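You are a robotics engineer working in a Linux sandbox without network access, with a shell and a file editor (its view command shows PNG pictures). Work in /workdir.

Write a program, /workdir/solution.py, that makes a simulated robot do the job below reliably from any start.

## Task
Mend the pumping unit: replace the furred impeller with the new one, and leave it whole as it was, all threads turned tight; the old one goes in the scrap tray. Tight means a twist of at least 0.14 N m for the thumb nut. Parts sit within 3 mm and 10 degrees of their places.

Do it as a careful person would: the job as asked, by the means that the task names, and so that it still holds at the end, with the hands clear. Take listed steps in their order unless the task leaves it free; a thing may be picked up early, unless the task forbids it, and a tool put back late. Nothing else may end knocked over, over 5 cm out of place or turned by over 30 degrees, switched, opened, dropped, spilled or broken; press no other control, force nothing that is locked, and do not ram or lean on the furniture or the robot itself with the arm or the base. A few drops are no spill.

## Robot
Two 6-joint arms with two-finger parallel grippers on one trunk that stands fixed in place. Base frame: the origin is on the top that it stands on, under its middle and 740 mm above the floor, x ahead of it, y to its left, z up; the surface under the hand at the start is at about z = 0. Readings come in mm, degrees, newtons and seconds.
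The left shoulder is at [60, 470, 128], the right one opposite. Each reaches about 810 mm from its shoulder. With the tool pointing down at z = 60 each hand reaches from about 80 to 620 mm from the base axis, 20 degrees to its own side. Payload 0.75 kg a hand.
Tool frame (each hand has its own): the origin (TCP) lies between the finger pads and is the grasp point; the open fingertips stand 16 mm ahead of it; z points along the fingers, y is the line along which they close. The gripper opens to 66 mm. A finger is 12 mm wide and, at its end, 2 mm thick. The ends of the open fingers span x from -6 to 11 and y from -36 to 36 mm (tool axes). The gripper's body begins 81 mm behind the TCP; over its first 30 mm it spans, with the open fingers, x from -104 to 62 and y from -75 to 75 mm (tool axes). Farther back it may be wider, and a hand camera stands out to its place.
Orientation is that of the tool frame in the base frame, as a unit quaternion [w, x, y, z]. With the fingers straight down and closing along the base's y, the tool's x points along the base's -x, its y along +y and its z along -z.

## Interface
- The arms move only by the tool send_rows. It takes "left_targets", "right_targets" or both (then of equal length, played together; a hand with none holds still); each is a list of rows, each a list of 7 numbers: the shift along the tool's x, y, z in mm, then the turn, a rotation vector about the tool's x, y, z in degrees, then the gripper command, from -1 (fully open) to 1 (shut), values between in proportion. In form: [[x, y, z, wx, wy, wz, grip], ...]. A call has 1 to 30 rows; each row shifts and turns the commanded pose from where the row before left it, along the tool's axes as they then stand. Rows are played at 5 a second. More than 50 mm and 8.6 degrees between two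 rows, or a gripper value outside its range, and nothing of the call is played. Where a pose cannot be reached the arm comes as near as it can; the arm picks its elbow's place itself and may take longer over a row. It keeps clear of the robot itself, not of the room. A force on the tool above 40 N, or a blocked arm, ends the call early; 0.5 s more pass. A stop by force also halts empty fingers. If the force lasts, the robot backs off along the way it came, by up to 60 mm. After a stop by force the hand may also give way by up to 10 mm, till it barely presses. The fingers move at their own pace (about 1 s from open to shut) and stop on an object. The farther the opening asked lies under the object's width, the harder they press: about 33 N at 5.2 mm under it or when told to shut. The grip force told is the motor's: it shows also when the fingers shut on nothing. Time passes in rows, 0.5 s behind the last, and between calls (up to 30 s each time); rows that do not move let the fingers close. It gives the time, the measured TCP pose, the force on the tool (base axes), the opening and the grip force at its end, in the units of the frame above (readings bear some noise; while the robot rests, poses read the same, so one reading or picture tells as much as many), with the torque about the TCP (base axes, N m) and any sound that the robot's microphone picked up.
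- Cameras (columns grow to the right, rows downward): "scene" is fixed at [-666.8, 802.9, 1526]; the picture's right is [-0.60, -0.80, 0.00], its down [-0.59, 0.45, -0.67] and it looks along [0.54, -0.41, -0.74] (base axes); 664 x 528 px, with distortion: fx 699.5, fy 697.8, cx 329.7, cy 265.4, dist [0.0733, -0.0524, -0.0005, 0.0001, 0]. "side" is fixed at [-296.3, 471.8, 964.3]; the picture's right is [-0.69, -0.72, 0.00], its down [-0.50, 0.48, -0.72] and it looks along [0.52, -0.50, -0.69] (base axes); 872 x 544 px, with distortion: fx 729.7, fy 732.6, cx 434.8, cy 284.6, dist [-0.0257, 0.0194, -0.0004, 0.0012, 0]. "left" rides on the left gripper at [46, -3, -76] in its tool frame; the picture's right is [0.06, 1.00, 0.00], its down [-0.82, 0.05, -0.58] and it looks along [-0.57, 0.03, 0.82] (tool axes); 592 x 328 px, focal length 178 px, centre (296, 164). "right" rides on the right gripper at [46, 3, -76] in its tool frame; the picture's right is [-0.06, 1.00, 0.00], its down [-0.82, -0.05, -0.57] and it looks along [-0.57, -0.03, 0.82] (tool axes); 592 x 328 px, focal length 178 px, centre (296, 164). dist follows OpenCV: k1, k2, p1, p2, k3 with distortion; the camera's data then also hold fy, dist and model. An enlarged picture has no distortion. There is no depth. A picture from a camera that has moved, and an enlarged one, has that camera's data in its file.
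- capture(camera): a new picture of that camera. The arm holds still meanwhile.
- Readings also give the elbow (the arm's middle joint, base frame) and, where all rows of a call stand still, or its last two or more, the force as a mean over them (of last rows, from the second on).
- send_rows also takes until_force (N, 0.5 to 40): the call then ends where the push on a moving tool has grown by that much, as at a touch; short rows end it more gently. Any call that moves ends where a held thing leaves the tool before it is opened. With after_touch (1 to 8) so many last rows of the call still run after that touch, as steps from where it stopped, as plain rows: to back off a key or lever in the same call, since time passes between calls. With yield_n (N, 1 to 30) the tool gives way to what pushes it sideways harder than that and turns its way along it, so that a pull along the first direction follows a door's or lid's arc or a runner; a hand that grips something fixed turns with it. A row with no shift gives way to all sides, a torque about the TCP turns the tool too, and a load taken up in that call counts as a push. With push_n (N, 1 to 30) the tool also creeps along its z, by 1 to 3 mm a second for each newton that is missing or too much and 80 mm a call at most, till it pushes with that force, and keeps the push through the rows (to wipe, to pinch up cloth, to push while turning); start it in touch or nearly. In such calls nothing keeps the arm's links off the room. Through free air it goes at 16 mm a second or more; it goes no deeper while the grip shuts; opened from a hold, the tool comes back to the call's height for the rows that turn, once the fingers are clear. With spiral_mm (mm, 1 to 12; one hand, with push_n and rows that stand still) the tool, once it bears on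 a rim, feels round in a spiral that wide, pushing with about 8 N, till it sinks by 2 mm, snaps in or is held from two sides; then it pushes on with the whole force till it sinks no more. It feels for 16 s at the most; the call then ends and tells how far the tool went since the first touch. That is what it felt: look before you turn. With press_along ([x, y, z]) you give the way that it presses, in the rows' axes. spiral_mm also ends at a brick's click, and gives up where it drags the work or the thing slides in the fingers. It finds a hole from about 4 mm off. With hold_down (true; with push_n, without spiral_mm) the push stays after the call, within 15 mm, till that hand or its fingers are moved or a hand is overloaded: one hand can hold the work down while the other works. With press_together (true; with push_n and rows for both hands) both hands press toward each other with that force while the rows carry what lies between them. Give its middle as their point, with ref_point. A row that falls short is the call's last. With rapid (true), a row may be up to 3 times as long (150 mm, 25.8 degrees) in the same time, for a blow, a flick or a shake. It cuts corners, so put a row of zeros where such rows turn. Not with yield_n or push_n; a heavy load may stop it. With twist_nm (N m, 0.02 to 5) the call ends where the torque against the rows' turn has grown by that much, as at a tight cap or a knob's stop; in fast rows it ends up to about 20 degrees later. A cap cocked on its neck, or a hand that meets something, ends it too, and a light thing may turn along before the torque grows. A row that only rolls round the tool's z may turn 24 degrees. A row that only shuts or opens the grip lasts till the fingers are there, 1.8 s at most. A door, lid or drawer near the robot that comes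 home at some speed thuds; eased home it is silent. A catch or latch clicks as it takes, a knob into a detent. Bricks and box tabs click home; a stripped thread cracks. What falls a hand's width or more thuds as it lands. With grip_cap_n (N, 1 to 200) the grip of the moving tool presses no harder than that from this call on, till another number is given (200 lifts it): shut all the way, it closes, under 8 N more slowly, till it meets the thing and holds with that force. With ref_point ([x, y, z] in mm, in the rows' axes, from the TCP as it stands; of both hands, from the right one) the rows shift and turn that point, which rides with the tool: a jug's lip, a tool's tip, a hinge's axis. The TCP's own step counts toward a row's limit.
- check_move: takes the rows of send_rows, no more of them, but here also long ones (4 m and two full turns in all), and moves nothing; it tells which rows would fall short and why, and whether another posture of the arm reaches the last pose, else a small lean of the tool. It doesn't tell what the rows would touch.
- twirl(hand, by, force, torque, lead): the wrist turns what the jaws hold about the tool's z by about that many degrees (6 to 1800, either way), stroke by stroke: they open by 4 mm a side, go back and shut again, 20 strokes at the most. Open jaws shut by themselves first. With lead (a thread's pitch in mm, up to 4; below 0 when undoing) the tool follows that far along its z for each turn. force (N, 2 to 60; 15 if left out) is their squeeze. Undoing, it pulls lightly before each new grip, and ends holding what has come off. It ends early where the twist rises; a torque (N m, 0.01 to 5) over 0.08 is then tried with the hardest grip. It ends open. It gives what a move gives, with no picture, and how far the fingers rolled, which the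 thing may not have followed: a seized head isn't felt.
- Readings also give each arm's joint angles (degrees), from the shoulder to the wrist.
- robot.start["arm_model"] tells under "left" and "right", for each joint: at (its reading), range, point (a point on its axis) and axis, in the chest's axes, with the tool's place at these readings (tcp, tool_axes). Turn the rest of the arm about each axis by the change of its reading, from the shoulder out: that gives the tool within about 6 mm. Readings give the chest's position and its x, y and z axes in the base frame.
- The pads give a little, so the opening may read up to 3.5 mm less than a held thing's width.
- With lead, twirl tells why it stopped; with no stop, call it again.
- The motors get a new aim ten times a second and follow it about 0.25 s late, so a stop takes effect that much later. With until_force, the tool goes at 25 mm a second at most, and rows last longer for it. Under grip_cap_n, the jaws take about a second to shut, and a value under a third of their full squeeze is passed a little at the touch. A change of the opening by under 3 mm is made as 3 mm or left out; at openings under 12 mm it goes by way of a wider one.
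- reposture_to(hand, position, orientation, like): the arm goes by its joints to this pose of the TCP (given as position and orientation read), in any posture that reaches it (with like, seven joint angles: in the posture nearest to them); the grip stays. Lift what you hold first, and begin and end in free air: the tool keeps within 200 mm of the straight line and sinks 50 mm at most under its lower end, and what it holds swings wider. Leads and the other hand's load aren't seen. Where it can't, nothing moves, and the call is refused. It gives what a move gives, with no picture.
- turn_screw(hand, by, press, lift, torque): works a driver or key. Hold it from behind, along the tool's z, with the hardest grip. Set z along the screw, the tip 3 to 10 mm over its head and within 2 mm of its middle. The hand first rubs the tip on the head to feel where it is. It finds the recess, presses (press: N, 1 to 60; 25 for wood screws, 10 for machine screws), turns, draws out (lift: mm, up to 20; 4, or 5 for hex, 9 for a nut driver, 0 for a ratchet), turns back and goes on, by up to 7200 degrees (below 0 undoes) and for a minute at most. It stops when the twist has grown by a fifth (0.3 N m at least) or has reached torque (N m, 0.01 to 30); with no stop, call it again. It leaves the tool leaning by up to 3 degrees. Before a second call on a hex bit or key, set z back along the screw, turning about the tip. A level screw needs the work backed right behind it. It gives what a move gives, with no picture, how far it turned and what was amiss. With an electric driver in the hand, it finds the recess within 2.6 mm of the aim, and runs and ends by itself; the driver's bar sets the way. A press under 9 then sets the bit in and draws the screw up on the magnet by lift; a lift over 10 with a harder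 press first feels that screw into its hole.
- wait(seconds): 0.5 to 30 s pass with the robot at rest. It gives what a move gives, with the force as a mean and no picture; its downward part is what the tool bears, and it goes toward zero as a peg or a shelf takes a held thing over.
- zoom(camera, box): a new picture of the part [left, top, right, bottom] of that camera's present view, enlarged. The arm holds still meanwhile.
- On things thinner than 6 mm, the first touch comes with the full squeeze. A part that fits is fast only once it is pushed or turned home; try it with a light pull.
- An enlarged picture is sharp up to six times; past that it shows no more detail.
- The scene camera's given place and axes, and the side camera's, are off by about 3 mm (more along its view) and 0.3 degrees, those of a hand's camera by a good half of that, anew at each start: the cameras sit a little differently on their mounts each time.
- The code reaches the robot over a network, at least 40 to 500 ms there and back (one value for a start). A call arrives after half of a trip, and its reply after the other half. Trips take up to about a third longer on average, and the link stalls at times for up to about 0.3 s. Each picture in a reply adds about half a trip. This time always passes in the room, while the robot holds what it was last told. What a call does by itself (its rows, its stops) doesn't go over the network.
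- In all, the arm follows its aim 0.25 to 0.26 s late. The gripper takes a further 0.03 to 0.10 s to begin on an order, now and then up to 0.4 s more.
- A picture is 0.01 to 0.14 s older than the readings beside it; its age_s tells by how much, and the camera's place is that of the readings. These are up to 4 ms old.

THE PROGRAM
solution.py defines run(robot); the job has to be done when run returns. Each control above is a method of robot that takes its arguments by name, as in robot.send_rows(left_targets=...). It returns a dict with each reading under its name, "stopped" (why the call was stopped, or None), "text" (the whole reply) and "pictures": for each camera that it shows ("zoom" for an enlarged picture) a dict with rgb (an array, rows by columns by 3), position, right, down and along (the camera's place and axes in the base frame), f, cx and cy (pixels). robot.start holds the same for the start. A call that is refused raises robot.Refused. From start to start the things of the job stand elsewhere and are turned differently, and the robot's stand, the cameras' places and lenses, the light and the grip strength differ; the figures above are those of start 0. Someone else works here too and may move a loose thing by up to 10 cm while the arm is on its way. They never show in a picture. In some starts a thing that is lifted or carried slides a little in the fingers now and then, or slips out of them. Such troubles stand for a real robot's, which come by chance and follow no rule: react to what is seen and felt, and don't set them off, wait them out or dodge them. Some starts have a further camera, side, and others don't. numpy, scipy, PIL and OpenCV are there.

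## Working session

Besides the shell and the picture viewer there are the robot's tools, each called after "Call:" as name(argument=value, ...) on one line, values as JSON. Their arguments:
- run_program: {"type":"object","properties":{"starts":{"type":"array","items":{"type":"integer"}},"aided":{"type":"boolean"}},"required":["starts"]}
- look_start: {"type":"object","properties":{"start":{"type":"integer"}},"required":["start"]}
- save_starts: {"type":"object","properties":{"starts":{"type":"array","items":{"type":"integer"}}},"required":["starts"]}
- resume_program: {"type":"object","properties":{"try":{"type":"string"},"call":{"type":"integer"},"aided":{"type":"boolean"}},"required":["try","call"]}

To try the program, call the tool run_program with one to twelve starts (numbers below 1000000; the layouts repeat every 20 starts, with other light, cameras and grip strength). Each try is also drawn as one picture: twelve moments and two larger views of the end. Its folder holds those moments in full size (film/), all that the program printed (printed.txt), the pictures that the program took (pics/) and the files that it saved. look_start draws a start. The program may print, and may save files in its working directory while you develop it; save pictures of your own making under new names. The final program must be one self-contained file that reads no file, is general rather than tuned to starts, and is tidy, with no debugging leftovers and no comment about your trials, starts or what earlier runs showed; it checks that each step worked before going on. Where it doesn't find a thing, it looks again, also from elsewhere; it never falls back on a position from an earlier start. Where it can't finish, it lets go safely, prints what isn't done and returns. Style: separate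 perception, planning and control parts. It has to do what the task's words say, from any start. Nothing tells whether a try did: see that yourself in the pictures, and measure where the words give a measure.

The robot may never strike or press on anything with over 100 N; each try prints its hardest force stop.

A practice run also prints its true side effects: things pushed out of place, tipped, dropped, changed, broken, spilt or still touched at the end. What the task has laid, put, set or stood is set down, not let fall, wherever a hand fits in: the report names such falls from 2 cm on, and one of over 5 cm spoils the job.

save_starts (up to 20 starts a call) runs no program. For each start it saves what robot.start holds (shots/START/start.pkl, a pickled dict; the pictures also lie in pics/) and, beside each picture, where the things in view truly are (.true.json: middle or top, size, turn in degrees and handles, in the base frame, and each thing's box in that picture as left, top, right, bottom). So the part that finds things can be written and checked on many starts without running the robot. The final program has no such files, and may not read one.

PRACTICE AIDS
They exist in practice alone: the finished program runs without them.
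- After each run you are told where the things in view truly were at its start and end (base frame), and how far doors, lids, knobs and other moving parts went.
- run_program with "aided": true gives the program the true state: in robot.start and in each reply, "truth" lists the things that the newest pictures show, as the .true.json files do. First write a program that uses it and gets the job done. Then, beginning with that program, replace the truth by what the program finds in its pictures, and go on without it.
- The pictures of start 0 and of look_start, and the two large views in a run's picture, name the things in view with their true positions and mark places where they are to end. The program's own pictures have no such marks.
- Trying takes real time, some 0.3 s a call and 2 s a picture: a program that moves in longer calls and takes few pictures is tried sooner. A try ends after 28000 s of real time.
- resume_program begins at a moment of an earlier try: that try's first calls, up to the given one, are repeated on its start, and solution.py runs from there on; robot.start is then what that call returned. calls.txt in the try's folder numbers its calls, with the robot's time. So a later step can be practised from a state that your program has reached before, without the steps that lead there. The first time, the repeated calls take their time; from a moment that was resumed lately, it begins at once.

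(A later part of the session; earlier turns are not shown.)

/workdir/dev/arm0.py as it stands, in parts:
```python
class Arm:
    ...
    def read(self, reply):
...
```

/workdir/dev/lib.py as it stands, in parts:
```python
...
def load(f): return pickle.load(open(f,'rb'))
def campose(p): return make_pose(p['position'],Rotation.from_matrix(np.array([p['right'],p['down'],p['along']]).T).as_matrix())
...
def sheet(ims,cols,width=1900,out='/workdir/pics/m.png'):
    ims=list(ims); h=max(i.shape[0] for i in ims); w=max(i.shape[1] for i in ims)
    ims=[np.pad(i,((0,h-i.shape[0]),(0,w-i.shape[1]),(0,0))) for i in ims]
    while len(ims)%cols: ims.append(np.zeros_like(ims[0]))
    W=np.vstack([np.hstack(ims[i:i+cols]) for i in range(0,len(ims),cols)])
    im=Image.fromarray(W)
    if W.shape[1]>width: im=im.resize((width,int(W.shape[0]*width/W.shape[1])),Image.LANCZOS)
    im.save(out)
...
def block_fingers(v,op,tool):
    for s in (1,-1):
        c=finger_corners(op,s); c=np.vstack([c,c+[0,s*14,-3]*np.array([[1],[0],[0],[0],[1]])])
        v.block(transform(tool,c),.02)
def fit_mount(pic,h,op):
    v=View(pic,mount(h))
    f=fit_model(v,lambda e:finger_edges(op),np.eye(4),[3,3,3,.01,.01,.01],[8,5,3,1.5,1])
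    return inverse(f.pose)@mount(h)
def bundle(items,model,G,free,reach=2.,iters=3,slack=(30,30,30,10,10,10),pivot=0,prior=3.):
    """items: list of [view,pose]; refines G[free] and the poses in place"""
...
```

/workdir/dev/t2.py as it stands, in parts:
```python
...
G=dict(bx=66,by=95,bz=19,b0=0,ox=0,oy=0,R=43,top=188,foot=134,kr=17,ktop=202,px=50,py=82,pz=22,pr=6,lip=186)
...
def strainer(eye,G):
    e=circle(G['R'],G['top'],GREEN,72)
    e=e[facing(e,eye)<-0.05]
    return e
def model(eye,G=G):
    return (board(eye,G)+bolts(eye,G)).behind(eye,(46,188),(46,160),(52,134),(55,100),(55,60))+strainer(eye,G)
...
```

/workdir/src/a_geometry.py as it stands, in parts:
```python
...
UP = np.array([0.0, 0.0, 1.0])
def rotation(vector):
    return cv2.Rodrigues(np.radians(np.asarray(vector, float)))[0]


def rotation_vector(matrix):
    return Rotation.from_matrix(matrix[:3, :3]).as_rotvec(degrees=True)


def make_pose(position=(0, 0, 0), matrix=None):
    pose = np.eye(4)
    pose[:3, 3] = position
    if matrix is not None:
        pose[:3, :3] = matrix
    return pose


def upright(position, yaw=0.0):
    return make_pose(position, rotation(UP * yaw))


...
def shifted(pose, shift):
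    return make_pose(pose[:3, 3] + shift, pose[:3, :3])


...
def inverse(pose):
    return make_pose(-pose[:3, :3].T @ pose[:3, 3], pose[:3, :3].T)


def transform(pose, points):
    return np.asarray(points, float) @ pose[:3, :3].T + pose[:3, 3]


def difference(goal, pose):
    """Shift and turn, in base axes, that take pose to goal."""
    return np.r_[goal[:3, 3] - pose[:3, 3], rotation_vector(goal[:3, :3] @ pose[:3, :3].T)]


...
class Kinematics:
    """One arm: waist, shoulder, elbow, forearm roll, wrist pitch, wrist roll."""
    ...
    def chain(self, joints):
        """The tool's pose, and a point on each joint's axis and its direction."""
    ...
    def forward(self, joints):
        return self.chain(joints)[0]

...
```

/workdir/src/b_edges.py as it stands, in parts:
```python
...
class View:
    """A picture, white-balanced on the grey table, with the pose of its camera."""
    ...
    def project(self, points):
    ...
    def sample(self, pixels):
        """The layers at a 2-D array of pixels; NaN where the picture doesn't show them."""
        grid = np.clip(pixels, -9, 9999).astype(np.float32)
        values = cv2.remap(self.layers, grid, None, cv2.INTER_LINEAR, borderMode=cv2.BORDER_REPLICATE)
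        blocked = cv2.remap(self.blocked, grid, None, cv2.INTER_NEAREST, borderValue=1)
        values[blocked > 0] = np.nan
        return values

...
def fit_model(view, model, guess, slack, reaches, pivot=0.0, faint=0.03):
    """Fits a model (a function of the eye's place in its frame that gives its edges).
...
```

View /workdir/pics/m.png

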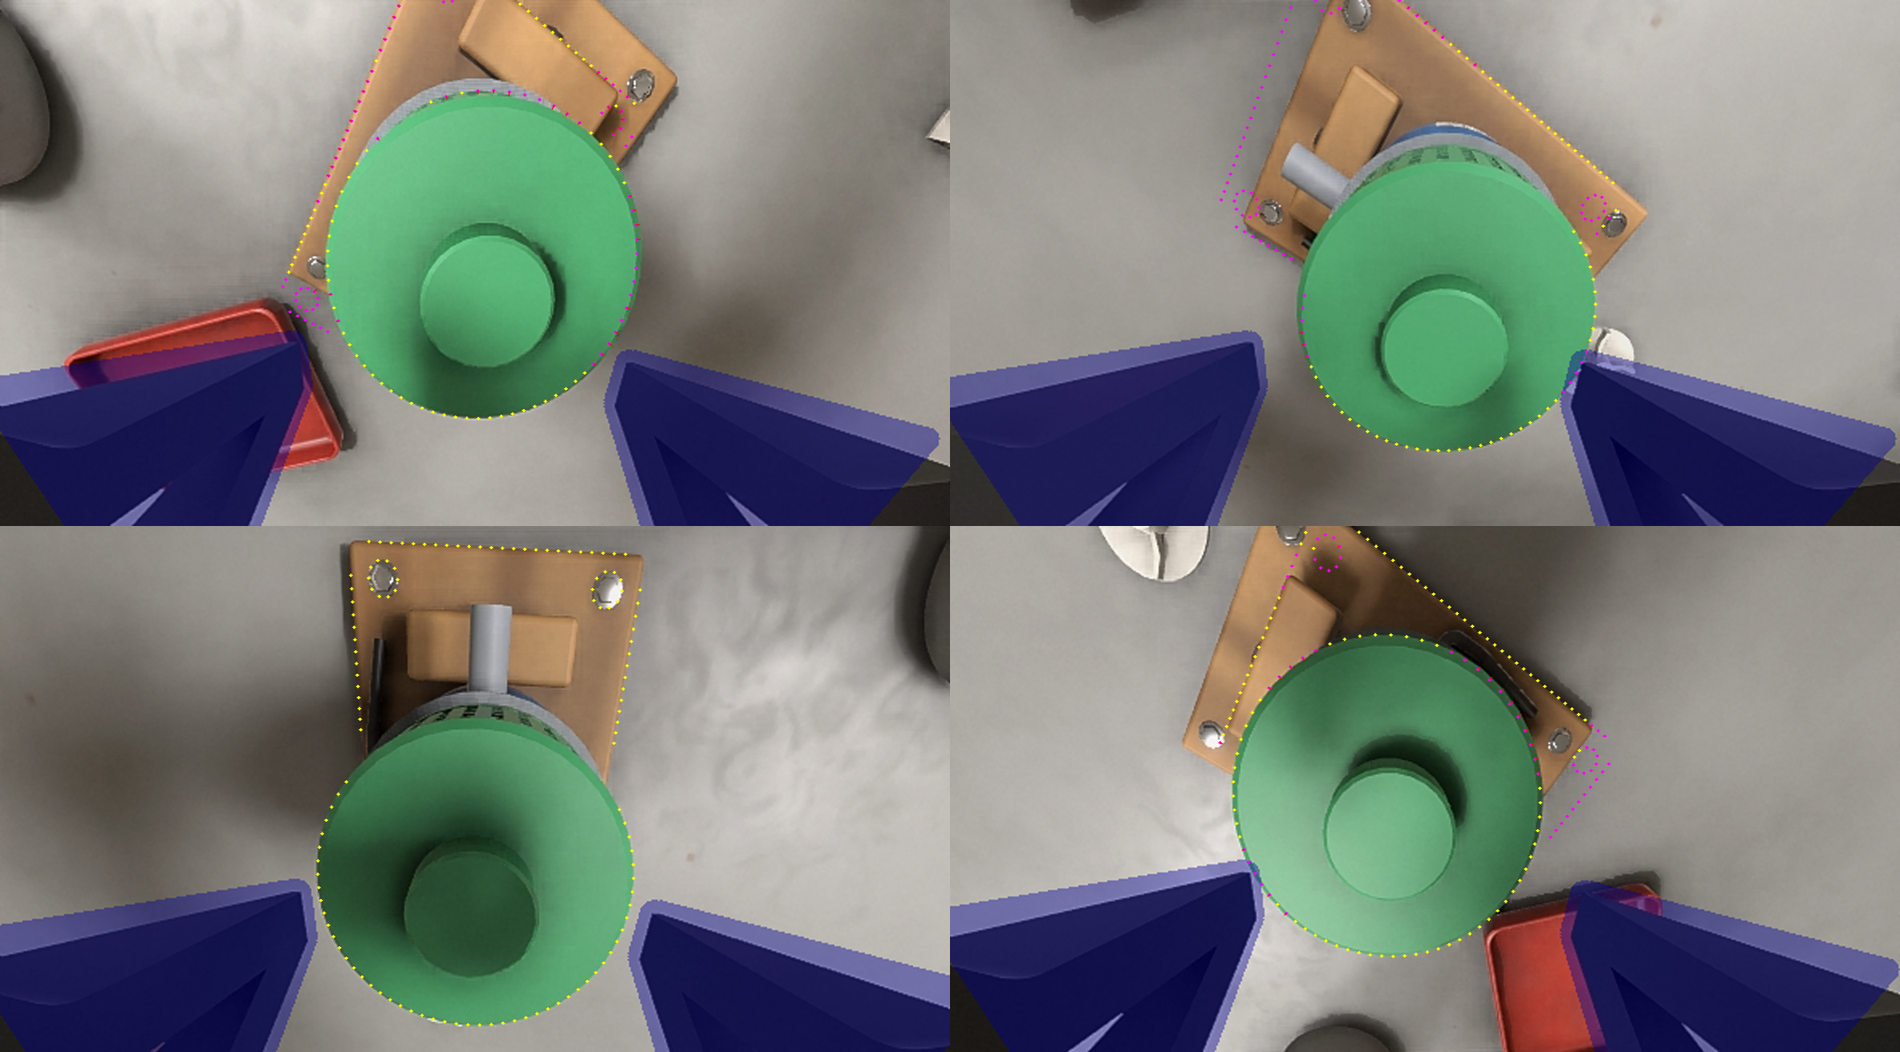

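```bash
cd /workdir && cat >> src/b_edges.py <<'E'


def best_guesses(view, edges, poses, reach, count=1):
    """Of many poses, those that best part the inner side of the level edges from the outer."""
    inward = np.cross(UP, edges.along) * reach
    probes = np.concatenate([edges.points + inward * share for share in (1, 0.4, -0.4, -1)])
    stack = np.array(poses)
    values = view.sample(view.project(np.einsum("pij,nj->pni", stack[:, :3, :3], probes) + stack[:, None, :3, 3]))
    light = values[..., :1] + 10
    shades = np.concatenate([np.log(light), values[..., 1:] / light], -1).reshape(len(poses), 4, len(edges), 3)
    steps = np.einsum("psnk,nk->psn", shades[:, :2] - shades[:, :1:-1], edges.layer)
    steps = np.where(edges.either, np.abs(steps), steps)
    scores = np.nan_to_num(np.clip(steps, -0.4, 0.4), nan=0.05).sum((1, 2))
    return [poses[i] for i in np.argsort(-scores)[:count]]
E
cat > dev/t3.py <<'E'
exec(open('/workdir/dev/t2.py').read().split("if __name__")[0])
import itertools,time
G.update(bx=66.18,by=96.32,bz=15.26,b0=5.17,px=50.95,py=83.35,pz=17.67,pr=6.66)
def about(guess,x,pivot):
    t=rotation(x[3:]); return guess@make_pose(np.array(x[:3])+pivot*(UP-t[:,2]),t)
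def find(v,guess):
    eye=transform(inverse(guess),v.eye)
    g=best_guesses(v,strainer(eye,G),[shifted(guess,s) for s in itertools.product(np.arange(-24,25,4),np.arange(-24,25,4),(-12,-6,0,6,12))],5)[0]
    g=fit_model(v,lambda e:strainer(e,G),g,[8,8,8,.5,.5,.5],[6,3,2],pivot=188).pose
    e=model(transform(inverse(g),v.eye))[::2]
    gs=best_guesses(v,e,[about(g,[0,0,0,*r],188) for r in itertools.product(np.arange(-8,9,1.6),np.arange(-8,9,1.6),(-6,-3,0,3,6))],7,3)
    return max((fit_model(v,model,g,[8,8,8,4,4,4],[7,4,2,1],pivot=188) for g in gs),key=lambda f:f.count)
if __name__=='__main__':
  items=[];D={}
  for f in sorted(glob.glob('/workdir/runs/029_start*/survey.pkl')):
    d=load(f); h=d['side']; D[f[-13:-11]]=d
    d['M']=M=fit_mount(d['log'][1]['pic'],h,d['log'][1]['opening'])
    for i,l in enumerate(d['log']):
        v=View(l['pic'],l['pose']@M); block_fingers(v,l['opening'],l['pose'])
        t=time.time(); fit=find(v,upright(d['P']))
        l['item']=[v,fit.pose]; l['share']=fit.share
        if fit.share>.7: items.append(l['item'])
    print(f[-13:-11],h,np.array([l['share'] for l in d['log']]),round(time.time()-t,2))
  for r in (2,1.5):
    bundle(items,model,G,['bx','by','bz','b0','ox','oy','px','py','pz','pr'],reach=r,pivot=188)
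  out={}
  for k,d in D.items():
    out[k]=dict(side=d['side'],P=d['P'],M=d['M'],start={a:b for a,b in d['start'].items() if a!='pictures'},
      log=[dict(pose=l['pose'],joints=l['joints'],tau=l['tau'],seen=inverse(l['item'][0].pose)@l['item'][1],share=l['share'],cam=campose(l['pic'])) for l in d['log']])
  pickle.dump((out,G),open('/workdir/dev/seen.pkl','wb'))
  for k in ('20','21'):
    for l in D[k]['log']: print(transform(l['item'][1],[0,0,200])-D[k]['P'],rotation_vector(l['item'][1]),l['tau'])
E
time python dev/t3.py
```

```text
20 right [1.   0.99 0.98 0.98 0.99 1.   0.97 0.97 0.98 0.97 0.95 1.   0.9  0.96] 0.37
21 left [1.   0.99 1.   0.99 0.95 0.99 0.99 1.   0.99 1.   0.99 0.99 0.89 1.  ] 0.38
22 left [1.   0.98 0.97 0.95 1.   0.99 0.98 0.98 1.   0.97 0.98 0.99 0.9  0.99] 0.25
25 left [1.   0.98 0.97 0.93 0.92 0.94 0.92 0.99 1.   0.99 0.9  0.99 0.89 0.96] 0.37
26 left [0.99 0.99 0.98 0.91 0.96 0.99 0.94 0.99 0.99 1.   1.   1.   0.95 0.99] 0.41
28 right [1.   1.   0.95 0.98 0.98 0.98 0.98 0.99 0.99 0.98 0.97 1.   0.9  1.  ] 0.38
32 right [1.   0.99 0.93 0.94 1.   0.97 0.97 0.98 0.98 0.99 0.95 1.   0.81 0.99] 0.39
33 right [1.   0.98 0.97 1.   0.98 0.99 0.99 1.   0.99 0.99 0.93 0.94 0.89 1.  ] 0.39
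35 left [1.   0.97 1.   0.89 0.97 0.96 0.98 0.99 1.   1.   0.98 1.   0.93 0.95] 0.22
37 left [1.   1.   0.98 0.95 0.97 0.99 0.97 1.   1.   1.   0.98 0.99 0.92 1.  ] 0.39
med|r| 0.12 n 17826 bx=66.17±0.05 by=96.31±0.07 bz=15.26±0.23 b0=4.59±0.26 ox=0.66±0.08 oy=0.03±0.06 px=50.95±0.04 py=83.34±0.06 pz=17.70±0.20 pr=6.67±0.01
med|r| 0.12 n 17821 bx=66.14±0.05 by=96.29±0.07 bz=15.37±0.24 b0=4.48±0.27 ox=0.70±0.08 oy=0.02±0.07 px=50.93±0.04 py=83.32±0.06 pz=17.81±0.21 pr=6.67±0.01
[  1.63   7.23 194.55] [ 0.49 -2.07 -1.64] [-0.1   1.   -0.36  0.01 -0.18  0.  ]
[ -1.25   6.85 194.1 ] [ 0.41 -1.84 -1.62] [-0.24  1.61  0.28  0.1   0.2  -0.07]
[ -1.04   7.33 194.08] [ 0.32 -1.92 -1.61] [-0.15 -1.3  -0.06  0.05  0.14 -0.04]
[ -0.88   7.78 194.22] [ 0.31 -1.98 -1.67] [ 0.24  0.91  0.61  0.11 -0.01 -0.08]
[ -1.36   7.53 194.01] [ 0.37 -2.04 -1.73] [-0.16  1.57  0.22  0.08  0.1  -0.01]
[ -1.64   7.85 194.09] [ 0.23 -1.89 -1.73] [ 0.26 -1.92 -0.05 -0.1  -0.21  0.05]
[ -1.78   6.6  194.16] [ 0.34 -1.98 -1.43] [ 0.14 -1.79  0.04 -0.02 -0.02 -0.01]
[ -1.22   6.93 194.14] [ 0.43 -1.84 -1.6 ] [ 0.14 -1.17 -0.6  -0.04 -0.19  0.01]
[  3.3    6.51 196.18] [ 0.73 -2.31 -1.3 ] [-0.14 -1.57  1.08  0.06 -0.19 -0.03]
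[  7.06   7.26 196.21] [ 0.83 -2.17 -1.49] [-0.25 -1.46 -1.27  0.08  0.21 -0.04]
[  1.65   6.28 197.63] [ 0.52 -1.97 -1.32] [ 0.09  1.41 -0.96 -0.09 -0.19  0.06]
[  3.27   7.18 192.95] [ 0.45 -1.89 -1.41] [-0.2   1.76 -0.94 -0.05  0.22 -0.03]
[  4.52   7.23 198.57] [ 0.69 -2.13 -0.95] [ 0.22 -1.32  1.17 -0.07 -0.09 -0.01]
[ -1.07   6.83 194.15] [ 0.53 -1.97 -1.65] [ 0.18  1.58  0.02  0.05  0.19 -0.  ]
[ -1.92   9.65 195.9 ] [ 1.29  2.06 -1.94] [ 0.15  1.33 -0.97 -0.01 -0.2  -0.03]
[  1.08   9.22 198.16] [ 1.42  2.13 -1.97] [-0.24  1.48 -1.    0.04 -0.14  0.01]
[  0.79   9.17 198.17] [ 1.64  2.34 -1.93] [ 0.04 -0.25  0.22 -0.03 -0.2   0.05]
[  0.95   8.68 198.17] [ 1.55  2.54 -1.92] [ 0.05 -1.33  0.67 -0.03 -0.11  0.05]
[  0.77   8.91 198.19] [ 1.19  2.51 -1.92] [ 0.02 -0.74 -0.86  0.01  0.12  0.  ]
[  0.81   8.75 198.17] [ 1.35  2.63 -1.96] [ 0.08  0.38  1.01  0.02 -0.18 -0.03]
[  1.57   8.97 198.33] [ 1.34  2.1  -1.79] [-0.03  0.11  0.13 -0.05  0.19  0.04]
[  0.55   9.7  198.24] [ 1.4   2.17 -1.86] [-0.02  1.36 -1.   -0.01  0.18  0.02]
[ -3.03   7.37 193.54] [ 1.21  2.06 -1.87] [ 0.11 -1.22  1.13 -0.06  0.18 -0.03]
[ -6.6    7.38 190.51] [ 1.13  2.11 -2.26] [-0.08 -1.14 -1.08  0.06  0.21 -0.02]
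[ -5.15   7.88 196.75] [ 0.27  2.56 -1.75] [-0.2   1.29 -1.   -0.07 -0.1   0.  ]
[  1.56   6.92 193.32] [ 1.84  1.81 -1.88] [ 0.07  1.36 -1.04  0.04  0.17 -0.02]
[ -3.94   4.26 190.77] [ 1.07  2.07 -2.03] [-0.04 -1.03  1.15 -0.08 -0.12  0.02]
[  1.07   9.06 198.47] [ 1.37  2.09 -1.87] [-0.29  1.44 -0.93 -0.06  0.22  0.01]
real	1m9.886s
user	0m43.587s
sys	0m2.406s
```

```bash
cd /workdir && cat > dev/t4.py <<'E'
exec(open('/workdir/dev/lib.py').read())
D,G=load('/workdir/dev/seen.pkl')
def kin_of(d):
    st=d['start']; chest=make_pose(st['chest position'],Rotation.from_matrix(np.array(st['chest axes']).T).as_matrix())
    return Kinematics(st['arm_model'][d['side']],chest)
def resid(d,K,x,mode,scale):
    out=[]
    pump=upright(d['P'])
    if 'B' in mode: pump=pump@make_pose(x[9:12]+200*(UP-rotation(x[12:15])[:,2]),rotation(x[12:15]))
    M=d['M']@make_pose(x[15:18]*('M' in mode),rotation(x[6:9]))
    for l in d['log']:
        q=l['joints']+x[:6]
        if 'G' in mode:
            T,p,a=K.chain(l['joints'])
            g=np.array([0,(p[4]-p[1])[:2]@np.cross(a[1],UP)[:2]/500,(p[4]-p[2])[:2]@np.cross(a[2],UP)[:2]/300,0,0,0]); q=q+g*np.r_[0,x[18:20],0,0,0]
        if 'T' in mode: q=q+x[20:26]*l['tau']
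        T=K.forward(q)
        S=l['seen'].copy(); c=transform(S,[0,0,188]); S=make_pose(c*scale,S[:3,:3])
        e=difference(T@M@S,pump@upright([0,0,188])); out.append(e)
    return np.array(out)
W=np.array([1,1,1,3,3,5.])/.3
def solve(d,mode,scale):
    K=kin_of(d)
    pr=np.r_[[3]*6,[.2]*3,[10]*3,[3]*3,[.5]*3,[2,2],[.5]*6]
    f=lambda x:np.r_[(resid(d,K,x,mode,scale)*W).ravel(),x/pr]
    r=least_squares(f,np.zeros(26),loss='soft_l1',max_nfev=8)
    return r.x,resid(d,K,r.x,mode,scale)
if __name__=='__main__':
  for mode,scale in [('',1),('',.984),('B',1),('B',.984),('BM',.984),('G',.984),('BG',.984),('BGT',.984)]:
    R=[];X=[]
    for k,d in list(D.items())[::2]:
        x,r=solve(d,mode,scale); R.append(r);X.append(x)
    print(mode,scale,'rms',np.sqrt((np.vstack(R)**2).mean(0)))
    if mode in('','BG','BGT'): print(np.array(X))
E
time python dev/t4.py
```

```text
 1 rms [0.92 1.1  0.72 0.43 0.32 0.09]
[[-1.22 -0.63 -0.03  1.58  1.42 -1.38  0.02  0.28 -0.76  0.    0.    0.    0.    0.    0.    0.    0.    0.    0.    0.    0.    0.    0.    0.    0.    0.  ]
 [-1.05 -0.04 -0.04 -0.22  2.2  -2.29  0.15 -0.7   1.56  0.    0.    0.    0.    0.    0.    0.    0.    0.    0.    0.    0.    0.    0.    0.    0.    0.  ]
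 [ 0.47  0.28 -1.06 -1.29  0.64  1.27  0.25  0.06  0.18  0.    0.    0.    0.    0.    0.    0.    0.    0.    0.    0.    0.    0.    0.    0.    0.    0.  ]
 [ 0.27  0.08  0.03  0.44 -0.1   2.02  0.1  -0.89  1.1   0.    0.    0.    0.    0.    0.    0.    0.    0.    0.    0.    0.    0.    0.    0.    0.    0.  ]
 [-0.97 -0.55 -0.2   2.63  0.3  -1.36  0.09 -0.32  0.49  0.    0.    0.    0.    0.    0.    0.    0.    0.    0.    0.    0.    0.    0.    0.    0.    0.  ]]
 0.984 rms [1.25 1.44 0.72 0.47 0.79 0.12]
[[-0.59 -0.6   0.22  0.41  0.95 -1.04  0.06  0.51 -0.72  0.    0.    0.    0.    0.    0.    0.    0.    0.    0.    0.    0.    0.    0.    0.    0.    0.  ]
 [-0.9  -0.03  0.39 -0.47  1.81 -2.09  0.32 -0.86  1.57  0.    0.    0.    0.    0.    0.    0.    0.    0.    0.    0.    0.    0.    0.    0.    0.    0.  ]
 [ 0.39  0.14 -0.34 -1.15 -0.11  0.72  0.09  0.29 -0.3   0.    0.    0.    0.    0.    0.    0.    0.    0.    0.    0.    0.    0.    0.    0.    0.    0.  ]
 [ 0.09  0.39  0.09  0.54 -0.27  1.71  0.03 -0.92  1.19  0.    0.    0.    0.    0.    0.    0.    0.    0.    0.    0.    0.    0.    0.    0.    0.    0.  ]
 [-0.35 -0.37  0.05  1.56  0.07 -0.9  -0.25 -0.68  0.25  0.    0.    0.    0.    0.    0.    0.    0.    0.    0.    0.    0.    0.    0.    0.    0.    0.  ]]
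B 1 rms [0.99 0.89 0.78 0.21 0.09 0.1 ]
B 0.984 rms [0.81 1.14 0.57 0.29 0.12 0.1 ]
BM 0.984 rms [0.69 0.84 0.62 0.24 0.12 0.1 ]
G 0.984 rms [1.37 1.2  0.64 0.49 0.63 0.15]
BG 0.984 rms [0.93 1.05 0.76 0.26 0.12 0.1 ]
[[-1.01 -0.06  0.08  1.29  1.01 -0.95 -0.08  0.29 -0.48 -0.12  0.17 -0.04  0.32 -0.67 -0.59  0.   -0.    0.   -0.39  0.04  0.    0.    0.    0.    0.    0.  ]
 [-0.74  0.09  0.33 -0.49  1.15 -1.35 -0.01 -0.66  0.87 -0.27 -0.02 -0.16 -1.1  -0.66  1.3  -0.    0.   -0.   -0.26  0.33  0.    0.    0.    0.    0.    0.  ]
 [ 0.24  0.23 -0.16 -0.93 -0.19  0.59  0.19  0.22 -0.3  -0.05  0.15 -0.02 -0.53  0.28 -0.07 -0.   -0.   -0.   -0.16 -0.15  0.    0.    0.    0.    0.    0.  ]
 [ 0.04  0.2  -0.    0.43 -0.2   1.14  0.   -0.65  0.81  0.13 -0.05  0.03 -0.1  -0.    1.1   0.   -0.    0.    0.07  0.    0.    0.    0.    0.    0.    0.  ]
 [-0.28 -0.23 -0.05  1.52  0.09 -0.67 -0.   -0.32  0.38 -0.05 -0.07 -0.03  0.55 -1.01  0.34  0.   -0.    0.   -0.17 -0.04  0.    0.    0.    0.    0.    0.  ]]
BGT 0.984 rms [0.98 1.17 1.03 0.3  0.18 0.11]
[[-0.86 -0.2   0.16  1.02  0.88 -0.78 -0.12  0.27 -0.49 -0.14  0.11 -0.08  0.29 -0.98 -0.71 -0.    0.    0.   -0.38  0.16 -0.19  0.02 -0.02  0.02 -0.1   0.02]
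 [-0.72 -0.16  0.4  -0.54  1.3  -1.29  0.13 -0.66  0.92 -0.23 -0.14 -0.17 -1.01 -0.7   1.31 -0.   -0.   -0.   -0.14  0.4  -0.1  -0.04  0.   -0.    0.06 -0.  ]
 [ 0.03  0.11 -0.15 -0.6  -0.15  0.36  0.1   0.26 -0.17 -0.01  0.08 -0.01 -0.44  0.42 -0.22  0.    0.    0.    0.03 -0.15 -0.01 -0.02  0.02  0.01  0.01 -0.01]
 [ 0.06  0.2  -0.03  0.43 -0.2   1.13  0.03 -0.67  0.78  0.13 -0.06  0.03 -0.07 -0.    1.09  0.   -0.    0.    0.06 -0.02 -0.05 -0.08  0.04 -0.   -0.04 -0.  ]
 [-0.12 -0.24 -0.04  1.22  0.11 -0.56 -0.07 -0.44  0.2  -0.04 -0.07 -0.02  0.62 -0.99  0.4   0.   -0.   -0.   -0.17 -0.04  0.01  0.09 -0.04 -0.   -0.04 -0.  ]]
real	1m24.308s
user	0m54.012s
sys	0m0.155s
```

```bash
cd /workdir && cat > dev/t4.py <<'E'
exec(open('/workdir/dev/lib.py').read())
D,G=load('/workdir/dev/seen.pkl')
def kin_of(d):
    st=d['start']; chest=make_pose(st['chest position'],Rotation.from_matrix(np.array(st['chest axes']).T).as_matrix())
    return Kinematics(st['arm_model'][d['side']],chest)
PAR=dict(Q=(6,3),R=(3,.25),P=(3,10),O=(3,3),M=(3,1.),G=(2,2),T=(6,.5),S=(1,2),C=(3,3))
def resid(d,K,p):
    out=[]; z=lambda k:p.get(k,np.zeros(PAR[k][0]))
    pump=upright(d['P']+[0,0,188])@make_pose(z('P'),rotation(z('O')))
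    tip=np.array([4,0,16.]); t=rotation(z('R'))
    M=make_pose(tip-t@tip+z('M'),t)@d['M']
    for l in d['log']:
        q=l['joints']+z('Q')
        T,pt,a=l.setdefault('ch',None) or l.update(ch=K.chain(l['joints'])) or l['ch']
        g=np.array([0,(pt[4]-pt[1])[:2]@np.cross(a[1],UP)[:2]/500,(pt[4]-pt[2])[:2]@np.cross(a[2],UP)[:2]/300,0,0,0]); q=q+g*np.r_[0,z('G'),0,0,0]
        q=q+z('T')*l['tau']
        T=shifted(K.forward(q),z('C')*0)
        S=l['seen']; c=transform(S,[0,0,188]); S=make_pose(c*(1+z('S')[0]/100),S[:3,:3])
        out.append(difference(T@M@S,pump))
    return np.array(out)
W=np.array([1,1,1,2,2,4.])/.25
def solve(d,mode,use=slice(None)):
    K=kin_of(d); pr=np.concatenate([[PAR[k][1]]*PAR[k][0] for k in mode]); cuts=np.cumsum([PAR[k][0] for k in mode])[:-1]
    un=lambda x:dict(zip(mode,np.split(x,cuts)))
    f=lambda x:np.r_[(resid(d,K,un(x))[use]*W).ravel(),x/pr]
    x=np.zeros(len(pr)); r=f(x); J=np.array([f(x+s)-r for s in np.eye(len(x))*1e-3]).T/1e-3
    for i in range(4): x=x-np.linalg.lstsq(J,f(x),rcond=None)[0]
    return un(x),resid(d,K,un(x))
if __name__=='__main__':
  for mode in ['Q','QRS','QRSM','QRSP','QRSPM','QRSPO','QRSPG','QRSPT','QRSPOMGT']:
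    R=[];X=[]
    for k,d in list(D.items()):
        x,r=solve(d,mode); R.append(r);X.append(np.concatenate(list(x.values())))
    print(mode,'rms',np.sqrt((np.vstack(R)**2).mean(0)))
    if mode in('QRSPM','QRSPOMGT'): print(np.array(X))
E
time python dev/t4.py
```

```text
Q rms [0.85 0.97 0.7  0.32 0.21 0.1 ]
QRS rms [0.7  0.78 0.5  0.24 0.17 0.1 ]
QRSM rms [0.58 0.56 0.44 0.2  0.14 0.09]
QRSP rms [0.37 0.59 0.41 0.2  0.11 0.08]
QRSPM rms [0.28 0.39 0.35 0.18 0.1  0.08]
[[-0.53 -0.1   0.11  1.76  1.14 -1.45  0.    0.11 -0.01 -1.29 -5.56  3.09 -3.66 -1.09  0.11 -0.01]
 [ 0.44  0.43 -0.24 -1.5  -2.43  2.19  0.16  0.18 -0.02 -1.19  8.97 -0.29 -1.85 -0.92 -0.02 -0.12]
 [ 0.02  0.61  0.17 -0.15  2.2  -2.92  0.04  0.11  0.02 -1.38 -7.44 -1.66 -4.04 -1.2  -0.02 -0.04]
 [ 0.12  0.58  0.63 -0.73 -1.47  2.25 -0.06  0.29 -0.02 -1.26  3.94 -1.52 -7.57 -0.95 -0.09 -0.13]
 [ 0.5   0.09 -0.03 -1.42 -0.32  1.2  -0.01  0.38 -0.01 -1.43  0.26  0.19 -1.97 -0.92 -0.07  0.23]
 [ 0.57  0.57 -0.8  -2.14 -1.61 -4.75 -0.03  0.21 -0.03 -1.34  9.2   0.02 -1.03 -1.19  0.03 -0.06]
 [-0.31  0.51  0.54  0.58 -1.02  2.87  0.24  0.19  0.02 -0.66  3.72  2.65 -5.04 -0.71  0.07 -0.1 ]
 [ 0.83  0.41 -0.78 -2.96 -0.31  0.19 -0.18  0.21  0.   -1.45  4.13 -1.62  0.49 -1.04  0.01  0.12]
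 [-0.72  0.03 -0.28  2.71 -0.18 -1.69 -0.04  0.17  0.01 -1.75 -0.26 -3.83 -0.88 -1.24 -0.16 -0.32]
 [ 0.24  0.29  0.09 -1.07  0.6  -2.28  0.1   0.33  0.02 -1.59 -1.28  1.33 -1.35 -1.08 -0.13 -0.03]]
QRSPO rms [0.32 0.55 0.34 0.19 0.09 0.08]
QRSPG rms [0.34 0.55 0.35 0.21 0.11 0.08]
QRSPT rms [0.35 0.53 0.35 0.2  0.1  0.08]
QRSPOMGT rms [0.16 0.29 0.22 0.16 0.08 0.08]
[[-1.11 -0.97  0.65  1.64  1.04 -1.49  0.02  0.09 -0.01 -1.46 -0.65  0.37  6.45  1.09 -0.61 -0.57 -1.13  0.1   0.13 -0.25 -0.61 -0.03 -0.    0.02  0.06 -0.02 -0.26]
 [ 0.86 -0.3  -0.56 -1.18 -2.33  2.22  0.18  0.18 -0.02 -1.22  4.64 -1.93  4.72 -0.96 -0.03 -0.43 -0.88  0.04 -0.01 -0.05  0.12 -0.07  0.01  0.02 -0.62  0.02  0.01]
 [-1.27 -0.28 -0.56  0.43  2.53 -2.78  0.08  0.14  0.02 -1.3  -0.79  1.47  3.46 -0.96  0.4   1.34 -1.08  0.02  0.07  0.16  0.39 -0.13  0.    0.04  0.21 -0.08  0.45]
 [ 0.39  0.12  2.9  -0.49 -1.82  2.3  -0.02  0.31 -0.02 -1.16  0.78 -2.11 -7.04 -0.4   0.24 -0.26 -0.87 -0.1  -0.04  0.14 -1.93  0.03 -0.    0.03  0.02  0.14  0.27]
 [ 1.23 -2.45  0.39 -1.41 -0.35  1.21 -0.01  0.38 -0.01 -1.35 -6.2  -0.1  13.34 -1.7  -1.06 -0.73 -0.83 -0.09  0.21  0.44 -0.19 -0.02  0.01  0.03  0.15  0.01 -0.24]
 [ 2.22 -0.04 -1.99 -2.11 -1.4  -4.73 -0.03  0.21 -0.03 -1.27 -4.79  3.24  3.84  0.45 -0.07  1.64 -1.13  0.01 -0.02  0.14  1.05  0.05  0.    0.    0.06 -0.02  0.24]
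 [-1.1   0.26 -1.1   1.24 -0.73  3.08  0.17  0.13  0.02 -0.89  7.23  1.92  3.65  1.11  0.61 -0.85 -0.73  0.1   0.08 -0.43  1.07  0.09 -0.   -0.   -0.38 -0.08 -0.41]
 [ 1.65 -0.89 -1.86 -2.84  0.02  0.14 -0.19  0.22  0.   -1.42 -3.17 -0.43 10.96  1.06 -0.28  0.88 -0.92  0.    0.07  0.19  0.82 -0.1   0.    0.02 -0.01 -0.06  0.3 ]
 [-0.75 -1.84  1.99  2.55 -0.34 -1.75 -0.05  0.19  0.01 -1.53 -1.   -1.07  6.83 -0.8  -0.77  0.01 -1.1  -0.22 -0.16  0.52 -1.77  0.1   0.03  0.04 -0.12  0.01 -0.09]
 [ 0.36 -2.17  0.68 -0.63  0.75 -2.18  0.14  0.34  0.02 -1.51 -5.61  2.9  16.75 -2.05 -0.55 -0.14 -0.98 -0.09  0.15  0.24 -0.56 -0.07  0.02  0.06  0.12  0.05  0.11]]
real	0m20.923s
user	0m13.466s
sys	0m0.074s
```

```bash
cd /workdir && ls runs/0{03,05,12,15,18,19,20,22,24,26}_start9/*.png | tr '\n' ' ' && cat > dev/t0.py <<'E'
exec(open('/workdir/dev/lib.py').read())
fs=[f for r in sys.argv[2:] for f in sorted(glob.glob(f'/workdir/runs/{r}.pkl'))]
ims=[]
for f in fs:
    d=load(f)
    if 'pic' not in d: continue
    im=cv2.resize(d['pic']['rgb'],(592,int(592*d['pic']['rgb'].shape[0]/d['pic']['rgb'].shape[1])))[:400].copy(); cv2.putText(im,f.split('/')[-2][:3]+' '+f.split('/')[-1][:-4],(5,20),0,.6,(255,255,0),2); ims.append(im)
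sheet(ims,int(sys.argv[1]))
E
python dev/t0.py 4 '012_start9/*' '015_start9/*' '018_start9/*' '019_start9/*'
```

```text
runs/003_start9/a0.png runs/003_start9/a0z.png runs/003_start9/a1.png runs/003_start9/a1s.png runs/003_start9/a1z.png runs/003_start9/film.png runs/005_start9/b0.png runs/005_start9/b1.png runs/005_start9/b2.png runs/005_start9/b2s.png runs/005_start9/b3.png runs/005_start9/b3s.png runs/005_start9/b3z.png runs/005_start9/film.png runs/012_start9/c0.png runs/012_start9/c1.png runs/012_start9/c1s.png runs/012_start9/c2.png runs/012_start9/c3s.png runs/012_start9/c3z.png runs/012_start9/film.png runs/015_start9/f0.png runs/015_start9/f1.png runs/015_start9/f2.png runs/015_start9/f2s.png runs/015_start9/f3.png runs/015_start9/f4.png runs/015_start9/film.png runs/018_start9/f4.png runs/018_start9/f5s.png runs/018_start9/film.png runs/019_start9/film.png runs/019_start9/g0.png runs/019_start9/g1.png runs/019_start9/g1z.png runs/019_start9/g2z.png runs/019_start9/g3z.png runs/019_start9/g4z.png runs/019_start9/g5z.png runs/019_start9/g6s.png runs/019_start9/g6z.png runs/020_start9/film.png runs/020_start9/h0.png runs/020_start9/h1.png runs/020_start9/h1s.png runs/022_start9/film.png runs/022_start9/i0.png runs/022_start9/i1.png runs/022_start9/i2.png runs/022_start9/i3.png runs/022_start9/i3s.png runs/024_start9/film.png runs/024_start9/j2.png runs/024_start9/j2s.png runs/026_start9/film.png runs/026_start9/k0.png runs/026_start9/k1.png runs/026_start9/k1s.png runs/026_start9/k2.png runs/026_start9/k3.png runs/026_start9/k4.png runs/026_start9/k4s.png runs/026_start9/k5.png 
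```

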